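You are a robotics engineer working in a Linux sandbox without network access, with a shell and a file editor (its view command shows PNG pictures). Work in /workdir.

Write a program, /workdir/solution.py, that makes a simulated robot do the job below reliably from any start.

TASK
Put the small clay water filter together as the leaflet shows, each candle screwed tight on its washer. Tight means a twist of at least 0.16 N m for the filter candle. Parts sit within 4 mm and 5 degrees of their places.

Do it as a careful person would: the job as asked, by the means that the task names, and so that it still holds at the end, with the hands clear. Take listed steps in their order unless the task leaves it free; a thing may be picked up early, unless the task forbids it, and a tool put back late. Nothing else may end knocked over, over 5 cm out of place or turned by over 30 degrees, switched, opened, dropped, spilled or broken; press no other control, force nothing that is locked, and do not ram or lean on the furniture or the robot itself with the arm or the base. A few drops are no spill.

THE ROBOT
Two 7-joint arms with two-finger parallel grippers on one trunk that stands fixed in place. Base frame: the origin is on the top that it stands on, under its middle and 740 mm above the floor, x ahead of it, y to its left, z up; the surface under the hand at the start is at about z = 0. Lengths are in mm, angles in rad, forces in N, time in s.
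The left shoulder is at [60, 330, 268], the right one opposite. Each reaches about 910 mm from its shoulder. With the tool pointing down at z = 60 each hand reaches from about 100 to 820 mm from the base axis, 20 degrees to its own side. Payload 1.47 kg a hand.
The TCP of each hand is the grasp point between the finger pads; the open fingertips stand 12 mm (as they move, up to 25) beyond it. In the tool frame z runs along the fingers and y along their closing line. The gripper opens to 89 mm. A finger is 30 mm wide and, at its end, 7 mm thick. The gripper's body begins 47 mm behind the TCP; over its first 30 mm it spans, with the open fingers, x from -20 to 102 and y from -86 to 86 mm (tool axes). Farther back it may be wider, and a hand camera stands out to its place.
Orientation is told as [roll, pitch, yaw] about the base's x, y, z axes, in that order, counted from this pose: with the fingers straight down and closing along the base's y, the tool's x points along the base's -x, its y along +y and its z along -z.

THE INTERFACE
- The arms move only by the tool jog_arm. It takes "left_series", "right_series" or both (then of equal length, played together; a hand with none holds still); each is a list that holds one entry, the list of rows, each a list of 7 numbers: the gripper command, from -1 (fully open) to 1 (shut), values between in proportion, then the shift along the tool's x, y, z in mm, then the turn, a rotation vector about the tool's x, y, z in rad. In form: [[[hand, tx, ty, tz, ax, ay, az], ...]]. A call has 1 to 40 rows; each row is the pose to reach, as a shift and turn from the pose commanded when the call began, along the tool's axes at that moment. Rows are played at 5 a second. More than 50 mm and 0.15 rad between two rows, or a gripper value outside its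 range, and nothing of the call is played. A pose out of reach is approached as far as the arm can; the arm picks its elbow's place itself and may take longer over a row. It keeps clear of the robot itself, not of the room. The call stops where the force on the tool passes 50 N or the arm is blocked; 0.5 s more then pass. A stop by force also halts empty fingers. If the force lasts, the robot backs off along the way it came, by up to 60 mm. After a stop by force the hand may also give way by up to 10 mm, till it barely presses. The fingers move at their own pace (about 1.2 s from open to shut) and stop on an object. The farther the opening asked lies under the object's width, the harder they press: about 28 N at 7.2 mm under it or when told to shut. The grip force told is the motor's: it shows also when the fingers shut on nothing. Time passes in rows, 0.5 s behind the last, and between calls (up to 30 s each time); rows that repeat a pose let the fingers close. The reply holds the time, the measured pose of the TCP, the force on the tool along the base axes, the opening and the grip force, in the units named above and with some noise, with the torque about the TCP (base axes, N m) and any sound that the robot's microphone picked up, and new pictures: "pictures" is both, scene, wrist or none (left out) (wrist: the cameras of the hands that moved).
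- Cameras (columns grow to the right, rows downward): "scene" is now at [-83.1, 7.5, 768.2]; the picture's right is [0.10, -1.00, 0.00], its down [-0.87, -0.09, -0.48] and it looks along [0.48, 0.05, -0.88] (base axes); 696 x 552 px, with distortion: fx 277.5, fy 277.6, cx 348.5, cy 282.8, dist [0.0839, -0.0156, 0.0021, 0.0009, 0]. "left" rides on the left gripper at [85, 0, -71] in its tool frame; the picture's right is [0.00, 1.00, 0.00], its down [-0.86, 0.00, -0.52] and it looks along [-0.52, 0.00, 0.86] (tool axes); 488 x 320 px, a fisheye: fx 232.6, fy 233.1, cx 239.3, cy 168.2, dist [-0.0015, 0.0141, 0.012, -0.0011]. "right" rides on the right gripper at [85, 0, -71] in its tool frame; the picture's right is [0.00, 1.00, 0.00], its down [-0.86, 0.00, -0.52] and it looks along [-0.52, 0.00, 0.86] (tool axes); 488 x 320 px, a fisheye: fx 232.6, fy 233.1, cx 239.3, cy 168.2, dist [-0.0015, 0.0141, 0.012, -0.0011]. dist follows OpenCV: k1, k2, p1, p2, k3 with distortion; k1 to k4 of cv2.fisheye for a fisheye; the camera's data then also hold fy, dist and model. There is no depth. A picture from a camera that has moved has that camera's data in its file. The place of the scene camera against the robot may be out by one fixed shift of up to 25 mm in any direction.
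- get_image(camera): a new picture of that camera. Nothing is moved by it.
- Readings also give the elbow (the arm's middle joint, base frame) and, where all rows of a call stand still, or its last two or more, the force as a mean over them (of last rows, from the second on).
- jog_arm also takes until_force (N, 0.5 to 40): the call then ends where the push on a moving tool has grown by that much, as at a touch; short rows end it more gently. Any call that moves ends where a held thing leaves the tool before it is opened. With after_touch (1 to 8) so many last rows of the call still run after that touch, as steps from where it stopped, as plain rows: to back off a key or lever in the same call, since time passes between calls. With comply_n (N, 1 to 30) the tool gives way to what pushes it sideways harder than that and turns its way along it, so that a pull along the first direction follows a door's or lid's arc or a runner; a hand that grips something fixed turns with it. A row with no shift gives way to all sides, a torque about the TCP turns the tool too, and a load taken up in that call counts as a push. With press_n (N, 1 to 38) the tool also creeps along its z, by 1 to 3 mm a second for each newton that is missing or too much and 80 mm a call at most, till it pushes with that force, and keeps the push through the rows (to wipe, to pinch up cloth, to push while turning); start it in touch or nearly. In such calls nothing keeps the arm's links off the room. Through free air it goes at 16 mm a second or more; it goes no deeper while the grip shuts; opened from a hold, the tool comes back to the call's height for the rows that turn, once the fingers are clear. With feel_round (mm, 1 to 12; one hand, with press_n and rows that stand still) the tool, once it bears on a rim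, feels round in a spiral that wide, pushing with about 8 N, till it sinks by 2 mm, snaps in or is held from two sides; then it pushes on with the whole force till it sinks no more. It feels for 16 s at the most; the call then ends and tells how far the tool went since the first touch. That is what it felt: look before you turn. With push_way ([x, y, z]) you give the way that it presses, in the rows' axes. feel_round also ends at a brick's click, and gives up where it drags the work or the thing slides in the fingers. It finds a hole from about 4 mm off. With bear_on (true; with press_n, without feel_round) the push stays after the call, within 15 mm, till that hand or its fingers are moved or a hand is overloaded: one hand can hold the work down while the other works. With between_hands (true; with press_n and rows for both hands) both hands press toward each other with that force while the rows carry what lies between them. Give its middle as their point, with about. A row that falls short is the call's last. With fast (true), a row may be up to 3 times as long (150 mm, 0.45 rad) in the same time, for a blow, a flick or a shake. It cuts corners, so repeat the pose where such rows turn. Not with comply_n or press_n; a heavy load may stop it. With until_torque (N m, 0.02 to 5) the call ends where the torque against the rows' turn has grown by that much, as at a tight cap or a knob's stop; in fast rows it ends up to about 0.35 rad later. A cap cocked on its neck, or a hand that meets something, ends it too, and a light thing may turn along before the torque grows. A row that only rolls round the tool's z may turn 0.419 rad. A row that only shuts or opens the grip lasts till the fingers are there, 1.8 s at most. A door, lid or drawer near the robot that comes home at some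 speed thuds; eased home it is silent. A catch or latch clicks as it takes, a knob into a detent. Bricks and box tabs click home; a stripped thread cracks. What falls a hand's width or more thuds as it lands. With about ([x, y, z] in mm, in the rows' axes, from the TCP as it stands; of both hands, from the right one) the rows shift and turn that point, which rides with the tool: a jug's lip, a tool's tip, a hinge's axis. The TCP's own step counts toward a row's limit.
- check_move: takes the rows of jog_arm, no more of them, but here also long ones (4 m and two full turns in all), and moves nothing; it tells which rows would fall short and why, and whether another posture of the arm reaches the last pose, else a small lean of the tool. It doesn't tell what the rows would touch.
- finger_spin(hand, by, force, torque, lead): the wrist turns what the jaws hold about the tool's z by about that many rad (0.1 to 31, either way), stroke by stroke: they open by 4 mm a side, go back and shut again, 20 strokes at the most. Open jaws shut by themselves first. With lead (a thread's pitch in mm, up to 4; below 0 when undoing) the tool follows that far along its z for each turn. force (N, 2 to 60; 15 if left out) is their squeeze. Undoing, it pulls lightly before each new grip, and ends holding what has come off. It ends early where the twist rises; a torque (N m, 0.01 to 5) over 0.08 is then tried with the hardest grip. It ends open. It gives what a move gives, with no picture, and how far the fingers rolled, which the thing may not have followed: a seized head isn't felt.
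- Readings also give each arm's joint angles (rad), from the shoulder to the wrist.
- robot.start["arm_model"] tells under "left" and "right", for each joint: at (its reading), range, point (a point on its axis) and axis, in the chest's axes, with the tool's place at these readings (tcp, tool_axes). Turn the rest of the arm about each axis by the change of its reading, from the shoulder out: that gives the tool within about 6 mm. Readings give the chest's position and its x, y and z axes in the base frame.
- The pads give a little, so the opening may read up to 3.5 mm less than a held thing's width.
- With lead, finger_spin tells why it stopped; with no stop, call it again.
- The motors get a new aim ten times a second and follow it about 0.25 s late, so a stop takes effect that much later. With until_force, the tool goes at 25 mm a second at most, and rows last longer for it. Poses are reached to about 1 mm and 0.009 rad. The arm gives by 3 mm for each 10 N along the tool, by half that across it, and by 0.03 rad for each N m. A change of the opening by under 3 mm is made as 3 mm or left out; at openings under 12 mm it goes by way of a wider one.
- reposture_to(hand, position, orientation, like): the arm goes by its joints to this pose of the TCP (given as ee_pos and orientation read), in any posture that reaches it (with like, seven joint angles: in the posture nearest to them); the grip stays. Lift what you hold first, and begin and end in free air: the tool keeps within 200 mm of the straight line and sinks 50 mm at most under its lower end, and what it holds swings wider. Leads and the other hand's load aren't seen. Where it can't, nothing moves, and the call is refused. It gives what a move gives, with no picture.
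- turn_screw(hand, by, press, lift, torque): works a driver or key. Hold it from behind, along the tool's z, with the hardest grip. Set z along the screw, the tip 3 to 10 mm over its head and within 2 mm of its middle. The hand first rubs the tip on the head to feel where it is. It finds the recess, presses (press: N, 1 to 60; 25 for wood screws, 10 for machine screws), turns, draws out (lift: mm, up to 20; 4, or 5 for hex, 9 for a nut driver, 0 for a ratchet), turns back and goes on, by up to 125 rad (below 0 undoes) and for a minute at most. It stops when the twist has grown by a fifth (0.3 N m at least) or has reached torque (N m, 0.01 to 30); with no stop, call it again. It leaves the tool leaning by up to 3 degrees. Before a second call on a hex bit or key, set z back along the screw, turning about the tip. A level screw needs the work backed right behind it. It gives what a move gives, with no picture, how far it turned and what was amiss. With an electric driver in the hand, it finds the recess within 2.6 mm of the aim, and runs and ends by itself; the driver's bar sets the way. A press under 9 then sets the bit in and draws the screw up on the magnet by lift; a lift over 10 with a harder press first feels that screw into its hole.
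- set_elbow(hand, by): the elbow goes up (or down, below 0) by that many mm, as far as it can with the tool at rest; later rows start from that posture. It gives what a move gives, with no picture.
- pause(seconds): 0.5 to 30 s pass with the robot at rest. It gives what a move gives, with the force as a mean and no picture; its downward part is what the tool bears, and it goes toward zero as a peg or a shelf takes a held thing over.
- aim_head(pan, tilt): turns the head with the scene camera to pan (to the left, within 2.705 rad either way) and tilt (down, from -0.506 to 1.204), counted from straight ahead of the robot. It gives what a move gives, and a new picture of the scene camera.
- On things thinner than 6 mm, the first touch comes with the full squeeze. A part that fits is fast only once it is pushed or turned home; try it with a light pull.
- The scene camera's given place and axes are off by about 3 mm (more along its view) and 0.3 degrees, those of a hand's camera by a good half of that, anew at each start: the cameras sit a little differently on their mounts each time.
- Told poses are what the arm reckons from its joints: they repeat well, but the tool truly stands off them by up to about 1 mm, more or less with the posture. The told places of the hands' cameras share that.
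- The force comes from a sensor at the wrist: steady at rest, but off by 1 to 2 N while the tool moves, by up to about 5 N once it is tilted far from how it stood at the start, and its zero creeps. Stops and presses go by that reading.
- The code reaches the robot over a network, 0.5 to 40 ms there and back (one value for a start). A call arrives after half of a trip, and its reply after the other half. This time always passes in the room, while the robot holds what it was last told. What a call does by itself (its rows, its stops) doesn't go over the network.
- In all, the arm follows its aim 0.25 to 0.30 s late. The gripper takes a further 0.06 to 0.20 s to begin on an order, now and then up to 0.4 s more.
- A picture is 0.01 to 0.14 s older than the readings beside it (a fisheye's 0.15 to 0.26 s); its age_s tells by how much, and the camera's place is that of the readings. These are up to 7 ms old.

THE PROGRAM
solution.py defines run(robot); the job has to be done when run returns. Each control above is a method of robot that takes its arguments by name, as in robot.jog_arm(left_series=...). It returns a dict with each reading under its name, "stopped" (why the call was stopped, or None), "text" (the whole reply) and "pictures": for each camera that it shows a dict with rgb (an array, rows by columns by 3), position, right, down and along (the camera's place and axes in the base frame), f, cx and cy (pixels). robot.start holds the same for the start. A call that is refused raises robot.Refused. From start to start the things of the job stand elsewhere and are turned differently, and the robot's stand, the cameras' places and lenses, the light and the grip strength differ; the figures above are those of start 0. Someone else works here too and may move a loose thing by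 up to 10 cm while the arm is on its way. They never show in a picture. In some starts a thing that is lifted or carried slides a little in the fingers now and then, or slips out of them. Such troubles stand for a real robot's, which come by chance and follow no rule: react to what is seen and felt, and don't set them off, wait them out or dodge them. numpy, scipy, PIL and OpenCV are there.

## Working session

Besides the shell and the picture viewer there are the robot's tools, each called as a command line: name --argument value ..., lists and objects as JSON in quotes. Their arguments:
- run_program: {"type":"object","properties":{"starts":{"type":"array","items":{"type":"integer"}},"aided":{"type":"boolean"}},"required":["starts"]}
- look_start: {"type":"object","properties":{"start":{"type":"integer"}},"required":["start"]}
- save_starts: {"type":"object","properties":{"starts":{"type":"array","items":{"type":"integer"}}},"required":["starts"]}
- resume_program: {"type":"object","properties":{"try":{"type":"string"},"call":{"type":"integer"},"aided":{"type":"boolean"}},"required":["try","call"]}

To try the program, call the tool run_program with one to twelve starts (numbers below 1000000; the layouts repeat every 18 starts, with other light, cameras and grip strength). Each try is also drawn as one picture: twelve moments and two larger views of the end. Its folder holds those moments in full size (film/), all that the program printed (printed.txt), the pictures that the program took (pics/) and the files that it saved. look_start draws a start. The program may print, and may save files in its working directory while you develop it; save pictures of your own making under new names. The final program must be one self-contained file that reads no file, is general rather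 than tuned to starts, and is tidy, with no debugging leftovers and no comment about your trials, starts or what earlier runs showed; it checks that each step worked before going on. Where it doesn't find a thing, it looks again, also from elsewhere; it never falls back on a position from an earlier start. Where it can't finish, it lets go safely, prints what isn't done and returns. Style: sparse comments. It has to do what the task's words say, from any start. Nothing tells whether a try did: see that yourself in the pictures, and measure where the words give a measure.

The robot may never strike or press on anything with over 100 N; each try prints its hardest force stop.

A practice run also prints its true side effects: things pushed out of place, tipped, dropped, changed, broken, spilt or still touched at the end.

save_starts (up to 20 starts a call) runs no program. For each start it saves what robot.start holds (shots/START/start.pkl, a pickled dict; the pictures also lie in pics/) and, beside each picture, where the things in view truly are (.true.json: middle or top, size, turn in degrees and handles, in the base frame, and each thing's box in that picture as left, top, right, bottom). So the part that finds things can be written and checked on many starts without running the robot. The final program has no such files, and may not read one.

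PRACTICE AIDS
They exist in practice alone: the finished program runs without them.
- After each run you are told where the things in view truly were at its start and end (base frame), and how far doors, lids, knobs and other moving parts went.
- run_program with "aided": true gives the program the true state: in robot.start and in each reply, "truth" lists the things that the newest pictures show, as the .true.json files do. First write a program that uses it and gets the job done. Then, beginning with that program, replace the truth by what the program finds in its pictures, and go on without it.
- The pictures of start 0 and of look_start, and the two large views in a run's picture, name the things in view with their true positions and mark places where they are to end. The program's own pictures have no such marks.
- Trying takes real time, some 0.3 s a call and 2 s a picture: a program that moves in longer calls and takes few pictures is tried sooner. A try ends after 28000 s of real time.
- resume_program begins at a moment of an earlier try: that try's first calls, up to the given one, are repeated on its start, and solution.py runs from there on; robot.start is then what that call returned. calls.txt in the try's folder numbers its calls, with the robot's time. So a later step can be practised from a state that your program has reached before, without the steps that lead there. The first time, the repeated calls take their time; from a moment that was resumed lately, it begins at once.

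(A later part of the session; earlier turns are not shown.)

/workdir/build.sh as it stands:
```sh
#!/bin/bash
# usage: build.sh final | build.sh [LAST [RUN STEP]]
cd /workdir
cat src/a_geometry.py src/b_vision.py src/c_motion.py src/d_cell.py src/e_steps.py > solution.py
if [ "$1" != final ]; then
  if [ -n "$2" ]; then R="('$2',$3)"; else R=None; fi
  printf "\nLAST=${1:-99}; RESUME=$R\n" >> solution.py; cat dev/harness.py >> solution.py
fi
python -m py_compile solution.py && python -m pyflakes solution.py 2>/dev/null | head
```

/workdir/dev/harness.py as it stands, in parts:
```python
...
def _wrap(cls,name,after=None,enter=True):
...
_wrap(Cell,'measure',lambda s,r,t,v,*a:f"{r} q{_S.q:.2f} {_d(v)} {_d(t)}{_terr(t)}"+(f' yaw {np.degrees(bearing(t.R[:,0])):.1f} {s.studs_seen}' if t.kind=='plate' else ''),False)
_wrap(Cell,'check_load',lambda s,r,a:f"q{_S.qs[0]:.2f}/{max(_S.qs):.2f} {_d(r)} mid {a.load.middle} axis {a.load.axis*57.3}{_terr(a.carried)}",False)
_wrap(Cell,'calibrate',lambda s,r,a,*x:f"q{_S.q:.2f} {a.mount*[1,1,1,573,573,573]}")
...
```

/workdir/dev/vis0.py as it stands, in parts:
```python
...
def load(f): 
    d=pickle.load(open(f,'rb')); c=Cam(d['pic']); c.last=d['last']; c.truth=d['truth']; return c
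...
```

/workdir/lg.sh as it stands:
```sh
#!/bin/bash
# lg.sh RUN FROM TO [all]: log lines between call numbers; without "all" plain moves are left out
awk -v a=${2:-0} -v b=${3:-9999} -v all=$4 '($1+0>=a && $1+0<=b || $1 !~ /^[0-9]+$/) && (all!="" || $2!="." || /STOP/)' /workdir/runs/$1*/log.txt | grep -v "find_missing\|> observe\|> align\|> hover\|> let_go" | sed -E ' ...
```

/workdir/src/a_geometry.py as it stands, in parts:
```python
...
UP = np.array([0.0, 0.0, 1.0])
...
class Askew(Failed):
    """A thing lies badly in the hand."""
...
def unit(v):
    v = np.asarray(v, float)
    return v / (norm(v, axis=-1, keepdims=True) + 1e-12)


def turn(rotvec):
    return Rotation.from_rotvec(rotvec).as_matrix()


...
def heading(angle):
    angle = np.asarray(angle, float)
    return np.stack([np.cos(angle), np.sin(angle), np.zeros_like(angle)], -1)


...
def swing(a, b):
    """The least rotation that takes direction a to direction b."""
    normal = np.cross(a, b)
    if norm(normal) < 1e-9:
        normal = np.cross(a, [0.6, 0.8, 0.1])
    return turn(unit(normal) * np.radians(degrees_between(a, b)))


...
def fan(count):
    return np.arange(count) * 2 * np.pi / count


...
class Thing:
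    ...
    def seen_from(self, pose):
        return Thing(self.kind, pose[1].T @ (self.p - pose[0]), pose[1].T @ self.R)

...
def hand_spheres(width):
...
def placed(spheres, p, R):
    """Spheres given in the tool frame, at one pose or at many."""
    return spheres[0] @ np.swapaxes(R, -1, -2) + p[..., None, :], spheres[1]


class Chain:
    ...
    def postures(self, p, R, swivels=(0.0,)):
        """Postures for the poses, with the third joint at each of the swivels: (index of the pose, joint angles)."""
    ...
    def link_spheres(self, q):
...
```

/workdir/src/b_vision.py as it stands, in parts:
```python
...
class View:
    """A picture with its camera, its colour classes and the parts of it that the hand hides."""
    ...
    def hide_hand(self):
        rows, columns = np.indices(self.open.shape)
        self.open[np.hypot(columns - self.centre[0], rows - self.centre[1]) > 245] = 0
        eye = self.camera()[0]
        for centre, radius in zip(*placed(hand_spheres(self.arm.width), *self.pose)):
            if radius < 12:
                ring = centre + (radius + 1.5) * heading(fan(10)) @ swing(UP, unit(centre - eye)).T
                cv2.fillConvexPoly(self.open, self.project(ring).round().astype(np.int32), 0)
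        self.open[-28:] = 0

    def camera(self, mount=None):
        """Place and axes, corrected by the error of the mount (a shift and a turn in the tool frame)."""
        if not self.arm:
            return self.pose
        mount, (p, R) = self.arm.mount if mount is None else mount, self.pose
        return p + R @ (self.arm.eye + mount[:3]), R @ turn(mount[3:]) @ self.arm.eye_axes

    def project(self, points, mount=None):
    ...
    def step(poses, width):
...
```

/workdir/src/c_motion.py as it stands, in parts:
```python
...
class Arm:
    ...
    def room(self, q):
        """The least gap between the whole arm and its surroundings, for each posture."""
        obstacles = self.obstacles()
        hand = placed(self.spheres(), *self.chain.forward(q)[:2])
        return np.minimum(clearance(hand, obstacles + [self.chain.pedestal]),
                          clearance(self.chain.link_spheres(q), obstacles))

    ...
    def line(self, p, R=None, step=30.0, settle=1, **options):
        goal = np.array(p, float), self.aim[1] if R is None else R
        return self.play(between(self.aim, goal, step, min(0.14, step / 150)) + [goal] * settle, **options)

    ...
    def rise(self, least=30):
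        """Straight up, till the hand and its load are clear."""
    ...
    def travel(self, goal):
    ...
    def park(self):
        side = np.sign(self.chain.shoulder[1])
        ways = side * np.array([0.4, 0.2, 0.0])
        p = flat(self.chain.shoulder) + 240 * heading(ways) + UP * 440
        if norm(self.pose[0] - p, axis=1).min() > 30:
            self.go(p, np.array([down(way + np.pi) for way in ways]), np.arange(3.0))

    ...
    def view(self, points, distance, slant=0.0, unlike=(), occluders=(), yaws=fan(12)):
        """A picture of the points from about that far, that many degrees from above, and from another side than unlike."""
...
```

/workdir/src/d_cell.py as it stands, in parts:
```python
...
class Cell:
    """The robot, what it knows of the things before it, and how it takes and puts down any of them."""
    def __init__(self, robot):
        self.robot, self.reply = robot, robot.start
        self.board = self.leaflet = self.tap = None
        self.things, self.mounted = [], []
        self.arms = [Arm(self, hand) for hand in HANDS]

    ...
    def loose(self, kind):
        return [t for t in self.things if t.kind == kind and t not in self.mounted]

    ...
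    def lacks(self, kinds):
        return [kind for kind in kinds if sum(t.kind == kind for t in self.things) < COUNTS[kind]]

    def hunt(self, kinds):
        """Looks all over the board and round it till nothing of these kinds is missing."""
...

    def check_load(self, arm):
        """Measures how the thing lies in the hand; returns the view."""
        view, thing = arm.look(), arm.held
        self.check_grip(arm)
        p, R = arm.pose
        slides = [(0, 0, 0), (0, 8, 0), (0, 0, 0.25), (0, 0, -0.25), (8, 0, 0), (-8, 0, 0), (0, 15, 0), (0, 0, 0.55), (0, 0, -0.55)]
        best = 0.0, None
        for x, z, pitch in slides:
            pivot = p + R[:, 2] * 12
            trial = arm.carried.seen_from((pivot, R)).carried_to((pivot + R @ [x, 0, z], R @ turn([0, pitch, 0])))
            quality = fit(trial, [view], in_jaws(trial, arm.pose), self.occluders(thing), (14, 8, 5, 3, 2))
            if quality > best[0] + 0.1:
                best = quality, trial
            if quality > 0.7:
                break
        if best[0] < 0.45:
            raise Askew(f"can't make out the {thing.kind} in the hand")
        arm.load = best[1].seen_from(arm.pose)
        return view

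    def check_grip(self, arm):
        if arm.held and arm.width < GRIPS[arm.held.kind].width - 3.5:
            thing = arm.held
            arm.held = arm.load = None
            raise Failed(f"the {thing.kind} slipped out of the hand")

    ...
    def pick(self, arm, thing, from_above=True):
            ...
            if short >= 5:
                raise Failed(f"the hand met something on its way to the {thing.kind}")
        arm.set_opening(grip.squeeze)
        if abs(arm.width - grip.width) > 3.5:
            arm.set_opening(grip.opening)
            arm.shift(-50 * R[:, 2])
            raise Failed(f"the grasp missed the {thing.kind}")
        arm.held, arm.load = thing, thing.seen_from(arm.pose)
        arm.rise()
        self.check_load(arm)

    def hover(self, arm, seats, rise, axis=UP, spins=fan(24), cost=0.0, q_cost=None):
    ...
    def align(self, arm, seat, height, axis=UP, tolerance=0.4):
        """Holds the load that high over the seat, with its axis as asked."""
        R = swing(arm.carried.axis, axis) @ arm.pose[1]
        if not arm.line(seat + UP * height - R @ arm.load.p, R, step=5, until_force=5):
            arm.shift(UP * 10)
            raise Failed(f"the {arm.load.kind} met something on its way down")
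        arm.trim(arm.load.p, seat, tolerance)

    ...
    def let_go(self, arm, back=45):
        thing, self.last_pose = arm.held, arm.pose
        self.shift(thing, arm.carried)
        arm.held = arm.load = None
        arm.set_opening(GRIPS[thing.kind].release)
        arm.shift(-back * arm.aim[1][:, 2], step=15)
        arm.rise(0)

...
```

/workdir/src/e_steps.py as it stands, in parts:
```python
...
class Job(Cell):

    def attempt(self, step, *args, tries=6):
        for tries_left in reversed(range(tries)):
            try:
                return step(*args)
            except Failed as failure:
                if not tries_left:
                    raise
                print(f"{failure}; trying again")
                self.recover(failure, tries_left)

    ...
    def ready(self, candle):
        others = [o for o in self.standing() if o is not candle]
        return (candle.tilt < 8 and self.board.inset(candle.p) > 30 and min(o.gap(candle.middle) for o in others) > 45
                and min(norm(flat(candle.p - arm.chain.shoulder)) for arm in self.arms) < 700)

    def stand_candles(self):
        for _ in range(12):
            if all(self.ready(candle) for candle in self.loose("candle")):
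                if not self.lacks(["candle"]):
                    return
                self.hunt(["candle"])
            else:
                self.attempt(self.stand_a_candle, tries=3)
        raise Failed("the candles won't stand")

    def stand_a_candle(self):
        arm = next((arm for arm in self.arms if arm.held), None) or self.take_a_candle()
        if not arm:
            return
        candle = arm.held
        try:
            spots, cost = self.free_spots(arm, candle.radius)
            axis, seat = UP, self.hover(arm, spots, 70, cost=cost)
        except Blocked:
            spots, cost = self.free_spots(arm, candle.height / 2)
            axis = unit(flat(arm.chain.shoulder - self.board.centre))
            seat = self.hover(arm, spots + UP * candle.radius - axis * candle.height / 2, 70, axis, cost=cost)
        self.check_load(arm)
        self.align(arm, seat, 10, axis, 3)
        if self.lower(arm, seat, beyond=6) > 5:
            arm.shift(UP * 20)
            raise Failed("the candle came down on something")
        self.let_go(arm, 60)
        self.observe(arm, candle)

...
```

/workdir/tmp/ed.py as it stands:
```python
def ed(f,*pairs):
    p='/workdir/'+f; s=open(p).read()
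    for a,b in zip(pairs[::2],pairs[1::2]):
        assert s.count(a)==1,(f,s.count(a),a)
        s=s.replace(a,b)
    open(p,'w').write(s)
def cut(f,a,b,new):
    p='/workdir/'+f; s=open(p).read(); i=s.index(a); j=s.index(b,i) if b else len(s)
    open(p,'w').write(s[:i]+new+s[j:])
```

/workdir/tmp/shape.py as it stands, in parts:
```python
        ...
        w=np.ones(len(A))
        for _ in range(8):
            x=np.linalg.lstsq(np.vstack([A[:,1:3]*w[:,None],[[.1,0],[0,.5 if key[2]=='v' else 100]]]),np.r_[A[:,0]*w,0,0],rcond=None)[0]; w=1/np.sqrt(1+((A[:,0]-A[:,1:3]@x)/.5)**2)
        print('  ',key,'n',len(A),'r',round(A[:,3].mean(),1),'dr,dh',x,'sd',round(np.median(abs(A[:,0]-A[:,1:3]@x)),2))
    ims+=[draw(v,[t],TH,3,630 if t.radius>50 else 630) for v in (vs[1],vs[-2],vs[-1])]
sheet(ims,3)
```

```bash
cd /workdir && cat > tmp/p1.py <<'EOF'
import sys; sys.path.insert(0,'tmp')
from ed import *
ed('src/b_vision.py','self.open[-28:] = 0','self.open[-15:] = 0')
ed('src/d_cell.py','''    def check_load(self, arm):
        """Measures how the thing lies in the hand; returns the view."""''','''    def check_load(self, arm, needed=True):
        """Measures how the thing lies in the hand; returns the view."""''',
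'''        if best[0] < 0.45:
            raise Askew(f"can't make out the {thing.kind} in the hand")
        arm.load = best[1].seen_from(arm.pose)
''','''        if best[0] > 0.45:
            arm.load = best[1].seen_from(arm.pose)
        elif needed:
            raise Askew(f"can't make out the {thing.kind} in the hand")
''','''        arm.rise()
        self.check_load(arm)
''','''        arm.rise()
        self.check_grip(arm)
''','''        self.board = self.leaflet = self.tap = None
        self.things, self.mounted = [], []
''','''        self.board = self.leaflet = self.tap = self.anchor = None
        self.things, self.mounted, self.studs_seen = [], [], []
''','''        thing, self.last_pose = arm.held, arm.pose
''','''        thing = arm.held
''')
ed('src/e_steps.py','''        for _ in range(12):
            if all(self.ready(candle) for candle in self.loose("candle")):
                if not self.lacks(["candle"]):
                    return
                self.hunt(["candle"])
            else:
                self.attempt(self.stand_a_candle, tries=3)
''','''        for _ in range(8):
            if any(arm.held for arm in self.arms) or not all(self.ready(candle) for candle in self.loose("candle")):
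                self.stand_a_candle()
            elif self.lacks(["candle"]):
                self.hunt(["candle"])
            else:
                return
''','''        self.check_load(arm)
        self.align(arm, seat, 10, axis, 3)''','''        self.check_load(arm, needed=False)
        self.align(arm, seat, 10, axis, 3)''','''        if not arm:
            return
        candle = arm.held
        try:''','''        candle = arm.held
        try:''','''    def attempt(self, step, *args, tries=6):
        for tries_left in reversed(range(tries)):
            try:
                return step(*args)''','''    def attempt(self, step, tries=7):
        for tries_left in reversed(range(tries)):
            try:
                return step()''')
ed('dev/harness.py',"_wrap(Cell,'check_load',lambda s,r,a:","_wrap(Cell,'check_load',lambda s,r,a,*x:")
EOF
python tmp/p1.py && ./build.sh 5
```

```text
(no output)
```

run_program --starts '[3]' --aided true

```text
start 3: the program ran to its end; ended at 287 s after 178 calls; force stops 0; side effects: none; picture: runs/018_start3/film.png
truly, at the start (base frame, mm): candle plate middle [117.0, -145.0, 27.0], turned 45.0 degrees; rubber washer middle [197.0, -327.0, 21.0], turned 45.0 degrees; rubber washer middle [236.0, -287.0, 21.0], turned 45.0 degrees; rubber washer middle [276.0, -247.0, 21.0], turned 45.0 degrees; sealing ring middle [325.0, -134.0, 23.0], turned 45.0 degrees; upper clay pot middle [598.0, 336.0, 71.0], turned 45.0 degrees; clay lid middle [587.0, 127.0, 35.0], turned 45.0 degrees; filter candle middle [748.0, 309.0, 34.0], turned -122.0 degrees; filter candle middle [707.0, 207.0, 34.0], turned 69.0 degrees; filter candle middle [480.0, 203.0, 34.0], turned -36.0 degrees; lower clay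 pot middle [393.0, 59.0, 85.0], turned 45.0 degrees; filter board middle [407.0, 46.0, 10.0], turned 45.0 degrees; filter leaflet middle [414.0, 448.0, 133.0], turned 44.0 degrees
truly, at the end (base frame, mm): candle plate middle [117.0, -145.0, 27.0], turned 45.0 degrees; rubber washer middle [197.0, -327.0, 21.0], turned 45.0 degrees; rubber washer middle [236.0, -287.0, 21.0], turned 45.0 degrees; rubber washer middle [276.0, -247.0, 21.0], turned 45.0 degrees; sealing ring middle [325.0, -134.0, 23.0], turned 45.0 degrees; upper clay pot middle [598.0, 336.0, 71.0], turned 45.0 degrees; clay lid middle [587.0, 127.0, 35.0], turned 45.0 degrees; filter candle middle [327.0, -134.0, 58.0], turned -60.0 degrees; filter candle middle [709.0, 208.0, 34.0], turned 69.0 degrees; filter candle middle [478.0, 204.0, 34.0], turned -36.0 degrees; filter leaflet middle [414.0, 448.0, 133.0], turned 44.0 degrees
the candle came down on something; trying again
the candle came down on something; trying again
the candle came down on something; trying again
the candle met something on its way down; trying again
the candle met something on its way down; trying again
the candle met something on its way down; trying again
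Stopped: the candle met something on its way down. Not done: standing the candles up, the plate, washer 1, washer 2, washer 3, candle 1, candle 2, candle 3, centring the plate, the sealing ring, the upper pot, the lid.
```

```bash
cd /workdir; ./lg.sh 018 0 130
```

```text
 0 #### step 0 call 0 cpu 1
 25 > hunt [lower pot,upper pot,lid,plate]
 30 = measure True q0.95 [v7] <plate [116. -145.5 28.8] tilt 0.9> err[-1. -0.5 1.8] tt0 ty45.0 yaw 14.8 [0, 1, 2]
 30 > calibrate R <plate [116. -145.5 28.8] tilt 0.9> 12
 42 = calibrate q0.98 [-0.1 0.7 0.5 -0.9 -0.9 0.3]
 47 = measure True q0.95 [v12] <lid [586.4 126.4 33.4] tilt 0.2> err[-0.6 -0.6 -1.6] tt0 ty45.0
 47 > calibrate L <lid [586.4 126.4 33.4] tilt 0.2> 12
 59 = calibrate q0.99 [-1.3 0.6 -1.1 -0.1 -0.7 -0.2]
 59 = measure True q0.98 [v1,v2,v3,v4] <lower pot [370.1 81.6 84.9] tilt 1.3> err[-1. 0.7 -0.1] tt0 ty45.0
 59 = measure True q0.96 [v4,v5,v6] <upper pot [596. 335.1 70.9] tilt 0.5> err[-2. -0.9 -0.1] tt0 ty45.0
 59 = measure True q0.99 [v2,v3,v4,v5] <lid [585. 126.9 35.9] tilt 0.9> err[-2. -0.1 0.9] tt0 ty45.0
 59 = measure True q0.97 [v1,v2,v3] <plate [116.3 -143.5 26.8] tilt 0.2> err[-0.7 1.5 -0.2] tt0 ty45.0 yaw 14.8 [0, 1, 2]
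 59 #### step 1 call 59 cpu 16
 59 > stand_a_candle
 59 > pick L <candle [746.3 307.4 34.3] tilt 90.3>
 63 = measure True q0.94 [v17] <candle [746.7 307.2 34.2] tilt 90.3> err[-1.3 -1.8 0.2] tt90 ty-122.0
 63 = approach [732.6 312.2 44.5] z[2.4 2. -9.5] x[-8.3 5.5 -0.9] cost 5.8 q[0.1 0.6 0. 1.6 -0.3 0.7 2.9]
 67 = measure True q0.88 [v17,v18] <candle [746.9 307.5 33.9] tilt 90.7> err[-1.1 -1.5 -0.1] tt90 ty-122.0
 71 = approach [336.3 -131.1 71.6] z[-9.7 -2.2 -0.9] x[-0.9 -0.2 10.] cost 7.5 q[0.6 1.1 0. 1.1 1. 2.1 -2.4]
 75 = check_load q0.46/0.49 v19 mid [-13.8 0.1 12.2] axis [56.9 -0.1 -6.5] err[-0.3 0.3 -0.3] tt1 ty-60.0
 77 . jog l t121 [336.4 -131.1 71.9] w 43.6 g 27.4 F [0.2 0.8 0.5] Mz 0.02 q7 -2.40 {'until_force': 3.0} STOP 7 force on the tool changed
 77 = lower -0.4 off [-0.2 0.6 -0.4]
 84 = measure True q0.89 [v20] <candle [325.8 -133.1 56.6] tilt 0.3> err[-1.2 0.9 -1.4] tt0 ty-60.0
 84 > stand_a_candle
 84 > pick L <candle [704. 205.8 34.3] tilt 90.1>
 88 = measure True q0.91 [v21] <candle [705.6 207.7 34.1] tilt 90.1> err[-2.4 -0.3 0.1] tt90 ty69.0
 88 = approach [718.9 202.5 45.1] z[-0. 0. -10.] x[9.3 -3.6 -0.] cost 2.8 q[0.2 0.8 0. 1.2 -0. 1.2 -0.2]
 91 = measure True q0.92 [v21,v22] <candle [705.5 207.7 33.7] tilt 90.6> err[-2.5 -0.3 -0.3] tt90 ty69.0
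 95 = approach [702.8 215. 71.2] z[2.6 9.7 0.] x[0. -0. 10.] cost 8.9 q[0.6 1.2 0. 1. -1.4 1.8 2.2]
 99 = check_load q0.57/0.59 v23 mid [-14.3 0.1 11.6] axis [57.3 0. 0.4] err[-0.2 -0.8 -2.] tt0 ty160.0
 101 . jog l t157 [703.9 214.7 82.5] w 43.6 g 27.4 F [1.7 -0.4 1.1] Mz 0.2 q7 2.22 {'until_force': 3.0} STOP 3 force on the tool changed
 101 = lower 11.0 off [1. -0.4 11.]
 102 ! stand_a_candle Failed the candle came down on something
 102 > recover the candle came down on something 6
 102 > put_back L
 102 = approach [718.4 201.5 45.2] z[0.4 1. -9.9] x[9.3 -3.6 -0.] cost 0.4 q[0.2 0.8 0. 1.2 -0.1 1.1 -0.1]
 105 . jog l t169 [718.7 201.6 45.1] w 43.6 g 27.5 F [0.3 -0.1 0.] Mz 0.01 q7 -0.07 {'until_force': 3.0} STOP 28 force on the tool changed
 105 = lower -0.1 off [0.3 0.1 -0.1]
 108 > stand_a_candle
 108 > pick L <candle [705.8 207.8 33.6] tilt 90.6>
 112 = measure True q0.93 [v24] <candle [705.6 205.9 33.5] tilt 90.6> err[-2.4 -1.1 -0.5] tt90 ty69.0
 112 = approach [718.9 200.7 44.4] z[-0. 0. -10.] x[9.3 -3.6 -0.] cost 2.9 q[0.2 0.8 0. 1.1 -0. 1.2 -0.2]
 115 = measure True q0.93 [v24,v25] <candle [705.5 206.1 34.] tilt 90.9> err[-2.5 -0.9 0.] tt90 ty69.0
 119 = approach [701.8 215.8 71.6] z[3.7 9.3 0.1] x[-0.1 -0.1 10.] cost 9.0 q[0.6 1.1 0. 1.2 -1.4 1.7 2.3]
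 123 = check_load q0.58/0.61 v26 mid [-14.7 0.1 11.4] axis [57.3 -0. 0.1] err[-0.5 -1.8 -1.4] tt1 ty163.0
 125 . jog l t197 [701.3 215.9 82.6] w 43.6 g 27.9 F [-0.2 0.3 1.4] Mz -0.03 q7 2.33 {'until_force': 3.0} STOP 2 force on the tool changed
 125 = lower 10.5 off [-0.7 0.1 10.5]
 126 ! stand_a_candle Failed the candle came down on something
 126 > recover the candle came down on something 5
 126 > stand_a_candle
 126 = approach [701.8 215.4 72.] z[3.7 9.3 0.] x[-0. -0. 10.] cost 8.9 q[0.6 1.1 0. 1.2 -1.4 1.7 2.3]
 129 = check_load q0.59/0.60 v27 mid [-14.9 0.1 11.6] axis [57.3 0. 0.3] err[-0.5 -1.1 -1.] tt0 ty163.0
```

```bash
cd /workdir && ./lg.sh 018 119 135 all; grep find_missing runs/018_start3/log.txt | tail -1 | tr '<' '\n'; ls runs/018_start3/film
```

```text
 119 . jog l t186 [718.7 201. 74.6] w 43.6 g 27.3 F [0.1 0.2 -1.3] Mz 0.01 q7 -0.18 
 119 = approach [701.8 215.8 71.6] z[3.7 9.3 0.1] x[-0.1 -0.1 10.] cost 9.0 q[0.6 1.1 0. 1.2 -1.4 1.7 2.3]
 120 . rep l t189 [703.2 234.8 201.9] w 43.6 g 27.3 F [0.4 -0.1 -1.2] Mz 0.04 q7 1.05 
 121 . rep l t191 [702.2 215.1 141.1] w 43.6 g 27.5 F [0.4 -0.1 -1.3] Mz 0.05 q7 2.29 
 123 = check_load q0.58/0.61 v26 mid [-14.7 0.1 11.4] axis [57.3 -0. 0.1] err[-0.5 -1.8 -1.4] tt1 ty163.0
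 124 . jog l t196 [701.7 216. 82.7] w 43.6 g 27.5 F [1.7 0.1 1.4] Mz 0.2 q7 2.33 {'until_force': 5} 
 125 . jog l t197 [701.3 215.9 82.6] w 43.6 g 27.9 F [-0.2 0.3 1.4] Mz -0.03 q7 2.33 {'until_force': 3.0} STOP 2 force on the tool changed
 125 = lower 10.5 off [-0.7 0.1 10.5]
 126 . jog l t198 [701.9 215.6 102.6] w 43.6 g 27.9 F [0.5 -0.2 -1.2] Mz 0.07 q7 2.32 
 126 ! stand_a_candle Failed the candle came down on something
 126 > recover the candle came down on something 5
 126 > stand_a_candle
 126 = approach [701.8 215.4 72.] z[3.7 9.3 0.] x[-0. -0. 10.] cost 8.9 q[0.6 1.1 0. 1.2 -1.4 1.7 2.3]
 127 . rep l t199 [701.1 214.9 142.2] w 43.6 g 27.5 F [0.3 -0.3 -1.3] Mz 0.05 q7 2.29 
 129 = check_load q0.59/0.60 v27 mid [-14.9 0.1 11.6] axis [57.3 0. 0.3] err[-0.5 -1.1 -1.] tt0 ty163.0
 130 . jog l t205 [702. 215.2 83.1] w 43.6 g 27.4 F [1.8 0.2 0.8] Mz 0.17 q7 2.33 {'until_force': 5} 
 131 . jog l t205 [701.9 215.2 83.] w 43.6 g 26.8 F [0.2 0.2 -0.1] Mz 0.05 q7 2.33 {'until_force': 3.0} STOP 1 force on the tool changed
 131 = lower 10.8 off [-0.1 -0.5 10.8]
 132 . jog l t206 [701.1 215.1 102.9] w 43.6 g 27.1 F [0.1 -0.4 -1.2] Mz 0.02 q7 2.32 
 132 ! stand_a_candle Failed the candle came down on something
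 132 > recover the candle came down on something 4
 132 > stand_a_candle
 132 = approach [701.6 215.2 72.1] z[3.7 9.3 0.] x[-0. -0. 10.] cost 9.0 q[0.6 1.1 0. 1.2 -1.4 1.7 2.3]
 133 . rep l t208 [701.7 214.7 142.1] w 43.6 g 27.8 F [0.4 -0.2 -1.2] Mz 0.05 q7 2.29 
 135 = check_load q0.60/0.60 v28 mid [-15. 0.1 11.8] axis [57.3 -0. 0.6] err[0.1 -1.2 -1.8] tt0 ty163.0
  59 = find_missing 
lower pot [370.1  81.6  84.9] tilt 1.3> 
upper pot [596.  335.1  70.9] tilt 0.5> 
lid [585.  126.9  35.9] tilt 0.9> 
plate [ 116.3 -143.5   26.8] tilt 0.2> 
ring [ 324.5 -133.8   21.8] tilt 0.0> 
washer [ 234.8 -286.3   20.6] tilt 0.3> 
washer [ 194.9 -325.9   20.2] tilt 0.3> 
washer [ 274.7 -246.5   21.3] tilt 0.3> 
candle [704.  205.8  34.3] tilt 90.1> 
candle [746.3 307.4  34.3] tilt 90.3> 
candle [478.7 203.8  35.3] tilt 90.0>
00_0s.png
01_13s.png
02_30s.png
03_49s.png
04_67s.png
05_95s.png
06_121s.png
07_146s.png
08_178s.png
09_213s.png
10_254s.png
11_287s.png
```

View /workdir/runs/018_start3/film.png

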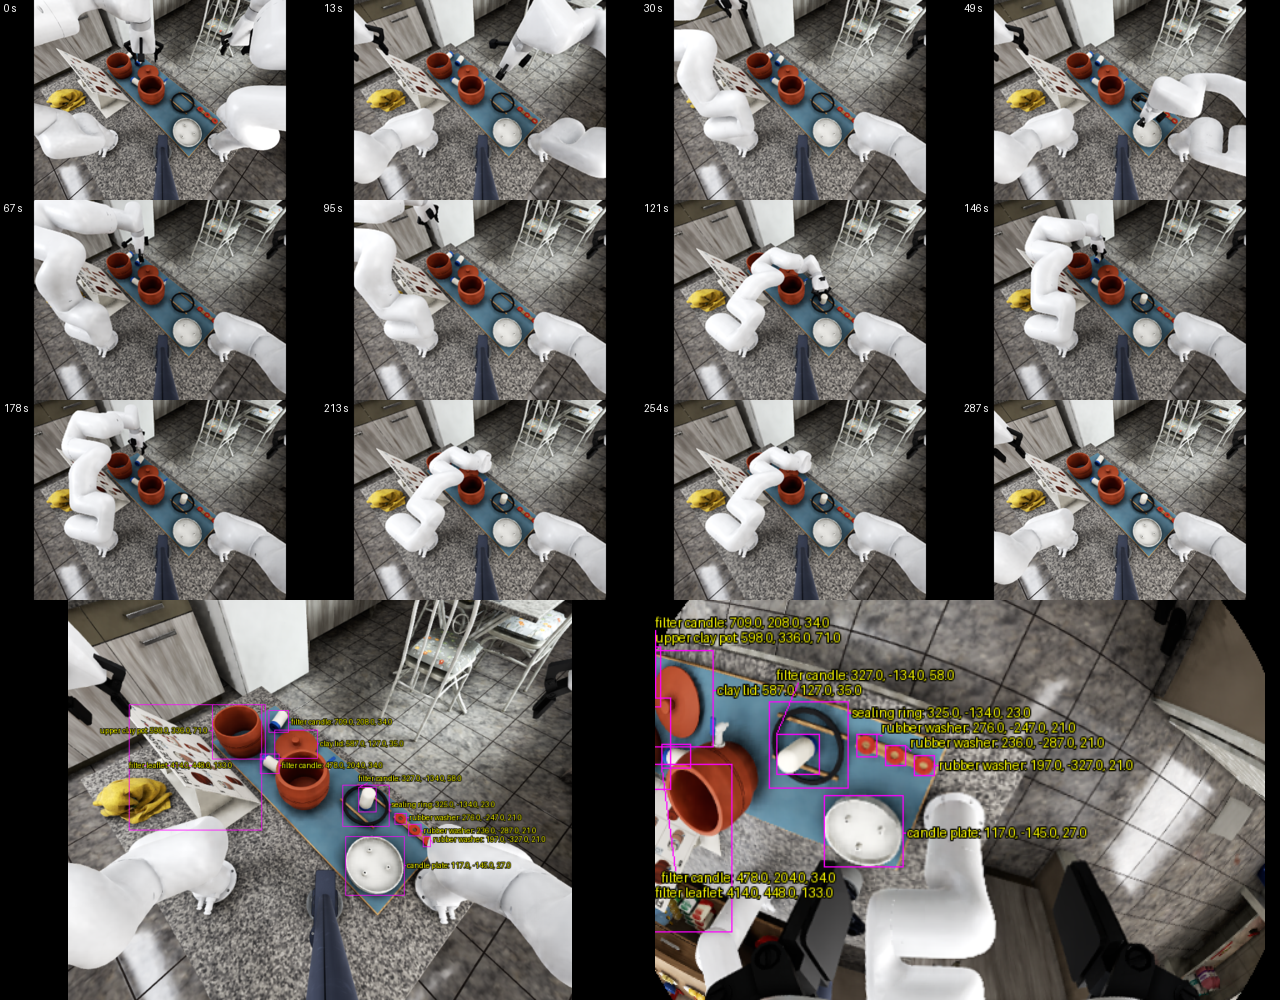

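```bash
cd /workdir && python -c "
from PIL import Image
a=Image.open('runs/018_start3/film/09_213s.png'); print(a.size)
b=Image.open('runs/018_start3/film/06_121s.png')
s=a.size[0]/696
A=a.crop([int(v*s) for v in (240,90,440,290)]).resize((600,600),Image.LANCZOS)
B=b.crop([int(v*s) for v in (300,140,500,340)]).resize((600,600),Image.LANCZOS)
o=Image.new('RGB',(1200,600)); o.paste(A,(0,0)); o.paste(B,(600,0)); o.save('tmp/v.png')"; ./lg.sh 018 135 180 all | cut -c1-150 | head -30
```

```text
(640, 400)
 135 = check_load q0.60/0.60 v28 mid [-15. 0.1 11.8] axis [57.3 -0. 0.6] err[0.1 -1.2 -1.8] tt0 ty163.0
 136 . jog l t213 [702. 214.2 84.2] w 43.6 g 27.8 F [0.6 0.1 -0.6] Mz 0.05 q7 2.33 {'until_force': 5} STOP 13 force on the tool changed
 137 . jog l t215 [701.5 215.3 94.1] w 43.6 g 27.7 F [0.5 -0.4 -1.3] Mz 0.09 q7 2.33 
 137 ! align Failed the candle met something on its way down
 137 ! stand_a_candle Failed the candle met something on its way down
 137 > recover the candle met something on its way down 3
 137 > put_back L
 137 = approach [719.6 200.7 45.7] z[-0.1 -0. -10.] x[9.3 -3.6 -0.1] cost 0.0 q[0.2 0.9 0. 1.2 0. 1.1 -0.2]
 138 . rep l t217 [708.3 232.6 191.6] w 43.6 g 27.8 F [0.4 0. -1.3] Mz 0.04 q7 1.07 
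 139 . rep l t220 [720.5 200.8 95.9] w 43.6 g 27.4 F [0.3 -0.5 -1.] Mz 0.0 q7 -0.18 
 140 . jog l t226 [720. 201. 45.] w 43.6 g 26.5 F [-0.2 -0.2 0.2] Mz 0.0 q7 -0.18 {'until_force': 3.0} STOP 28 force on the tool changed
 140 = lower -0.6 off [0.4 0.2 -0.6]
 141 . jog l t227 [720. 201. 44.9] w 55.5 g 0.1 F [0.1 -0.1 -0.1] Mz 0.0 q7 -0.18 
 142 . jog l t228 [720.3 201.1 89.6] w 55.5 g 0.0 F [0.2 -0.2 0.1] Mz 0.0 q7 -0.18 
 143 . jog l t229 [719.5 201.2 99.9] w 55.5 g 0.1 F [0.1 -0.2 -0.1] Mz 0.0 q7 -0.18 
 143 > stand_a_candle
 143 > pick L <candle [705.9 206.3 33.4] tilt 91.0>
 144 . jog l t230 [719.5 201.2 99.9] w 64.3 g 0.0 F [0.2 -0.2 -0.2] Mz 0.0 q7 -0.18 
 145 . rep l t232 [649.3 237.4 188.4] w 64.3 g 0.0 F [-0.1 0. 0.] Mz 0.01 q7 -0.49 
 147 = measure True q0.92 [v29] <candle [705.5 205.7 33.3] tilt 91.0> err[-2.5 -1.3 -0.7] tt90 ty69.0
 147 = approach [718.8 200.5 44.1] z[-0. 0. -10.] x[9.3 -3.6 -0.] cost 2.9 q[0.2 0.8 0. 1.2 -0. 1.2 -0.2]
 148 . rep l t236 [718.7 200.5 118.7] w 64.3 g 0.1 F [0. -0.1 0.1] Mz 0.0 q7 -0.19 
 150 = measure True q0.91 [v29,v30] <candle [705.6 206. 33.1] tilt 90.8> err[-2.4 -1. -0.9] tt90 ty69.0
 151 . jog l t238 [719.2 200.3 89.] w 64.3 g 0.0 F [0.2 -0.2 0.3] Mz 0.0 q7 -0.20 
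 152 . jog l t240 [719.2 200.5 44.1] w 64.3 g 0.1 F [0.3 -0.1 0.1] Mz 0.0 q7 -0.20 {'until_force': 4} 
 153 . jog l t242 [719.3 200.7 44.4] w 43.6 g 27.1 F [0.2 -0.3 0.3] Mz 0.0 q7 -0.20 
 154 . jog l t244 [719.3 200.7 74.] w 43.6 g 27.5 F [0.4 -0.1 -1.2] Mz 0.0 q7 -0.20 
 154 = approach [701.8 215.3 71.7] z[3.6 9.3 0.2] x[-0.1 -0.2 10.] cost 9.0 q[0.6 1.1 0. 1.2 -1.4 1.7 2.3]
 155 . rep l t246 [695. 236.9 389.2] w 43.6 g 26.9 F [0.2 -0.5 -1.3] Mz 0.05 q7 1.05 
 156 . rep l t248 [701.8 215.4 140.8] w 43.6 g 27.3 F [0.4 -0.3 -1.7] Mz 0.07 q7 2.30 
```

View /workdir/tmp/v.png

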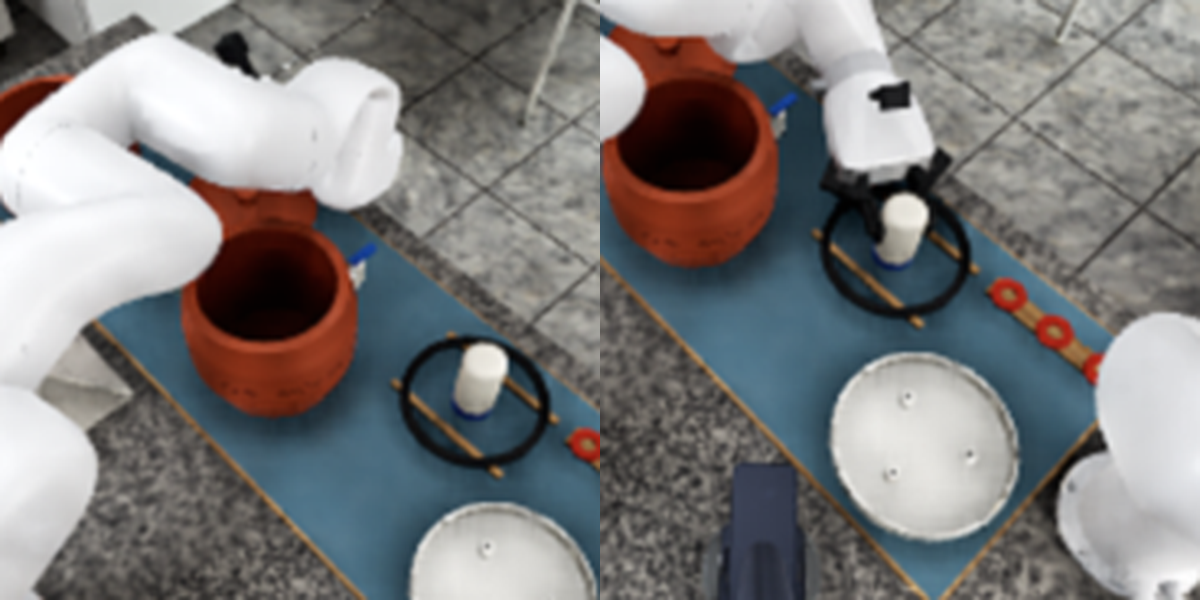

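```bash
cd /workdir && cat src/a_geometry.py src/b_vision.py src/c_motion.py src/d_cell.py > solution.py && cat >> solution.py <<'EOF'

import pickle
def run(robot):
    c=Cell(robot); L,Rr=c.arms
    Rr.park(); L.park()
    robot.aim_head(pan=0.0,tilt=0.75)
    out=[]
    for roll in (0,np.pi/2,np.pi,-np.pi/2,np.pi/4,-np.pi/4):
        z=np.array([0,-1.,0]); x=unit([-np.cos(0.75),0,np.sin(0.75)]); R=np.column_stack([x,np.cross(z,x),z])@turn([0,0,roll])
        p=np.array([170.,-130,530])
        idx,q=L.chain.postures(p,R,(0,-0.5,0.5,-1,1))
        if not len(q): print('none',roll); continue
        q=q[np.argmax(L.room(q)-30*norm(q-L.q,axis=1))]
        try: L.travel(q)
        except Failed as e: print(e); continue
        c.reply=robot.pause(seconds=0.5)
        pic=robot.get_image(camera='scene')['pictures']['scene']
        out.append((pic,L.pose,L.width,L.chain.link_spheres(L.q)))
    pickle.dump(out,open('hand.pkl','wb'))
EOF
```

```text
(no output)
```

run_program --starts '[3]' --aided true

```text
start 3: the program ran to its end; ended at 44 s after 26 calls; force stops 0; side effects: none; picture: runs/019_start3/film.png
truly, at the start (base frame, mm): candle plate middle [117.0, -145.0, 27.0], turned 45.0 degrees; rubber washer middle [197.0, -327.0, 21.0], turned 45.0 degrees; rubber washer middle [236.0, -287.0, 21.0], turned 45.0 degrees; rubber washer middle [276.0, -247.0, 21.0], turned 45.0 degrees; sealing ring middle [325.0, -134.0, 23.0], turned 45.0 degrees; upper clay pot middle [598.0, 336.0, 71.0], turned 45.0 degrees; clay lid middle [587.0, 127.0, 35.0], turned 45.0 degrees; filter candle middle [748.0, 309.0, 34.0], turned -122.0 degrees; filter candle middle [707.0, 207.0, 34.0], turned 69.0 degrees; filter candle middle [480.0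, 203.0, 34.0], turned -36.0 degrees; lower clay pot middle [393.0, 59.0, 85.0], turned 45.0 degrees; filter board middle [407.0, 46.0, 10.0], turned 45.0 degrees; filter leaflet middle [414.0, 448.0, 133.0], turned 44.0 degrees
truly, at the end (base frame, mm): candle plate middle [117.0, -145.0, 27.0], turned 45.0 degrees; rubber washer middle [197.0, -327.0, 21.0], turned 45.0 degrees; rubber washer middle [236.0, -287.0, 21.0], turned 45.0 degrees; rubber washer middle [276.0, -247.0, 21.0], turned 45.0 degrees; sealing ring middle [325.0, -134.0, 23.0], turned 45.0 degrees; upper clay pot middle [598.0, 336.0, 71.0], turned 45.0 degrees; clay lid middle [587.0, 127.0, 35.0], turned 45.0 degrees; filter candle middle [748.0, 309.0, 34.0], turned -122.0 degrees; filter candle middle [707.0, 207.0, 34.0], turned 69.0 degrees; filter candle middle [480.0, 203.0, 34.0], turned -36.0 degrees
```

```bash
cd /workdir && cat > tmp/hand.py <<'EOF'
import sys; sys.path.insert(0,'tmp')
from lib import *
import pickle
out=pickle.load(open('runs/019_start3/hand.pkl','rb')); tiles=[]
for pic,pose,w,links in out:
    v=View(pic); S=2.0
    c=v.project(pose[0]-pose[1][:,2]*130).round().astype(int)
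    x0,y0=c[0]-140,c[1]-105
    im=cv2.resize(np.ascontiguousarray(pic['rgb'][y0:y0+210,x0:x0+280]),None,fx=S,fy=S,interpolation=cv2.INTER_CUBIC)
    eye=v.camera()[0]
    cs,rs=placed(hand_spheres(w),*pose)
    for C,r,col in [(a,b,(255,0,0)) for a,b in zip(cs,rs) if b>12]+[(a,b,(0,160,0)) for a,b in zip(links[0][0],links[1])]:
        ring=C+r*heading(fan(30))@swing(UP,unit(C-eye)).T
        cv2.polylines(im,[((v.project(ring)-[x0,y0]+0.5)*S).round().astype(np.int32)],True,col,1)
    for z in (0,-50,-100,-150,-200):
        u=((v.project(pose[0]+pose[1][:,2]*z)-[x0,y0]+0.5)*S).round().astype(int); cv2.circle(im,tuple(u),2,(0,0,255),-1)
    for a,col in ((0,(255,0,255)),(1,(0,255,255))):
        u=((v.project(pose[0]+np.array([0,50])[:,None]*pose[1][:,a])-[x0,y0]+0.5)*S).round().astype(int); cv2.line(im,tuple(u[0]),tuple(u[1]),col,2)
    tiles.append(im)
print(len(tiles))
while len(tiles)%2: tiles.append(0*tiles[0])
cv2.imwrite('tmp/v.png',np.vstack([np.hstack(tiles[i:i+2]) for i in range(0,len(tiles),2)])[...,::-1])
EOF
python tmp/hand.py
```

```text
6
```

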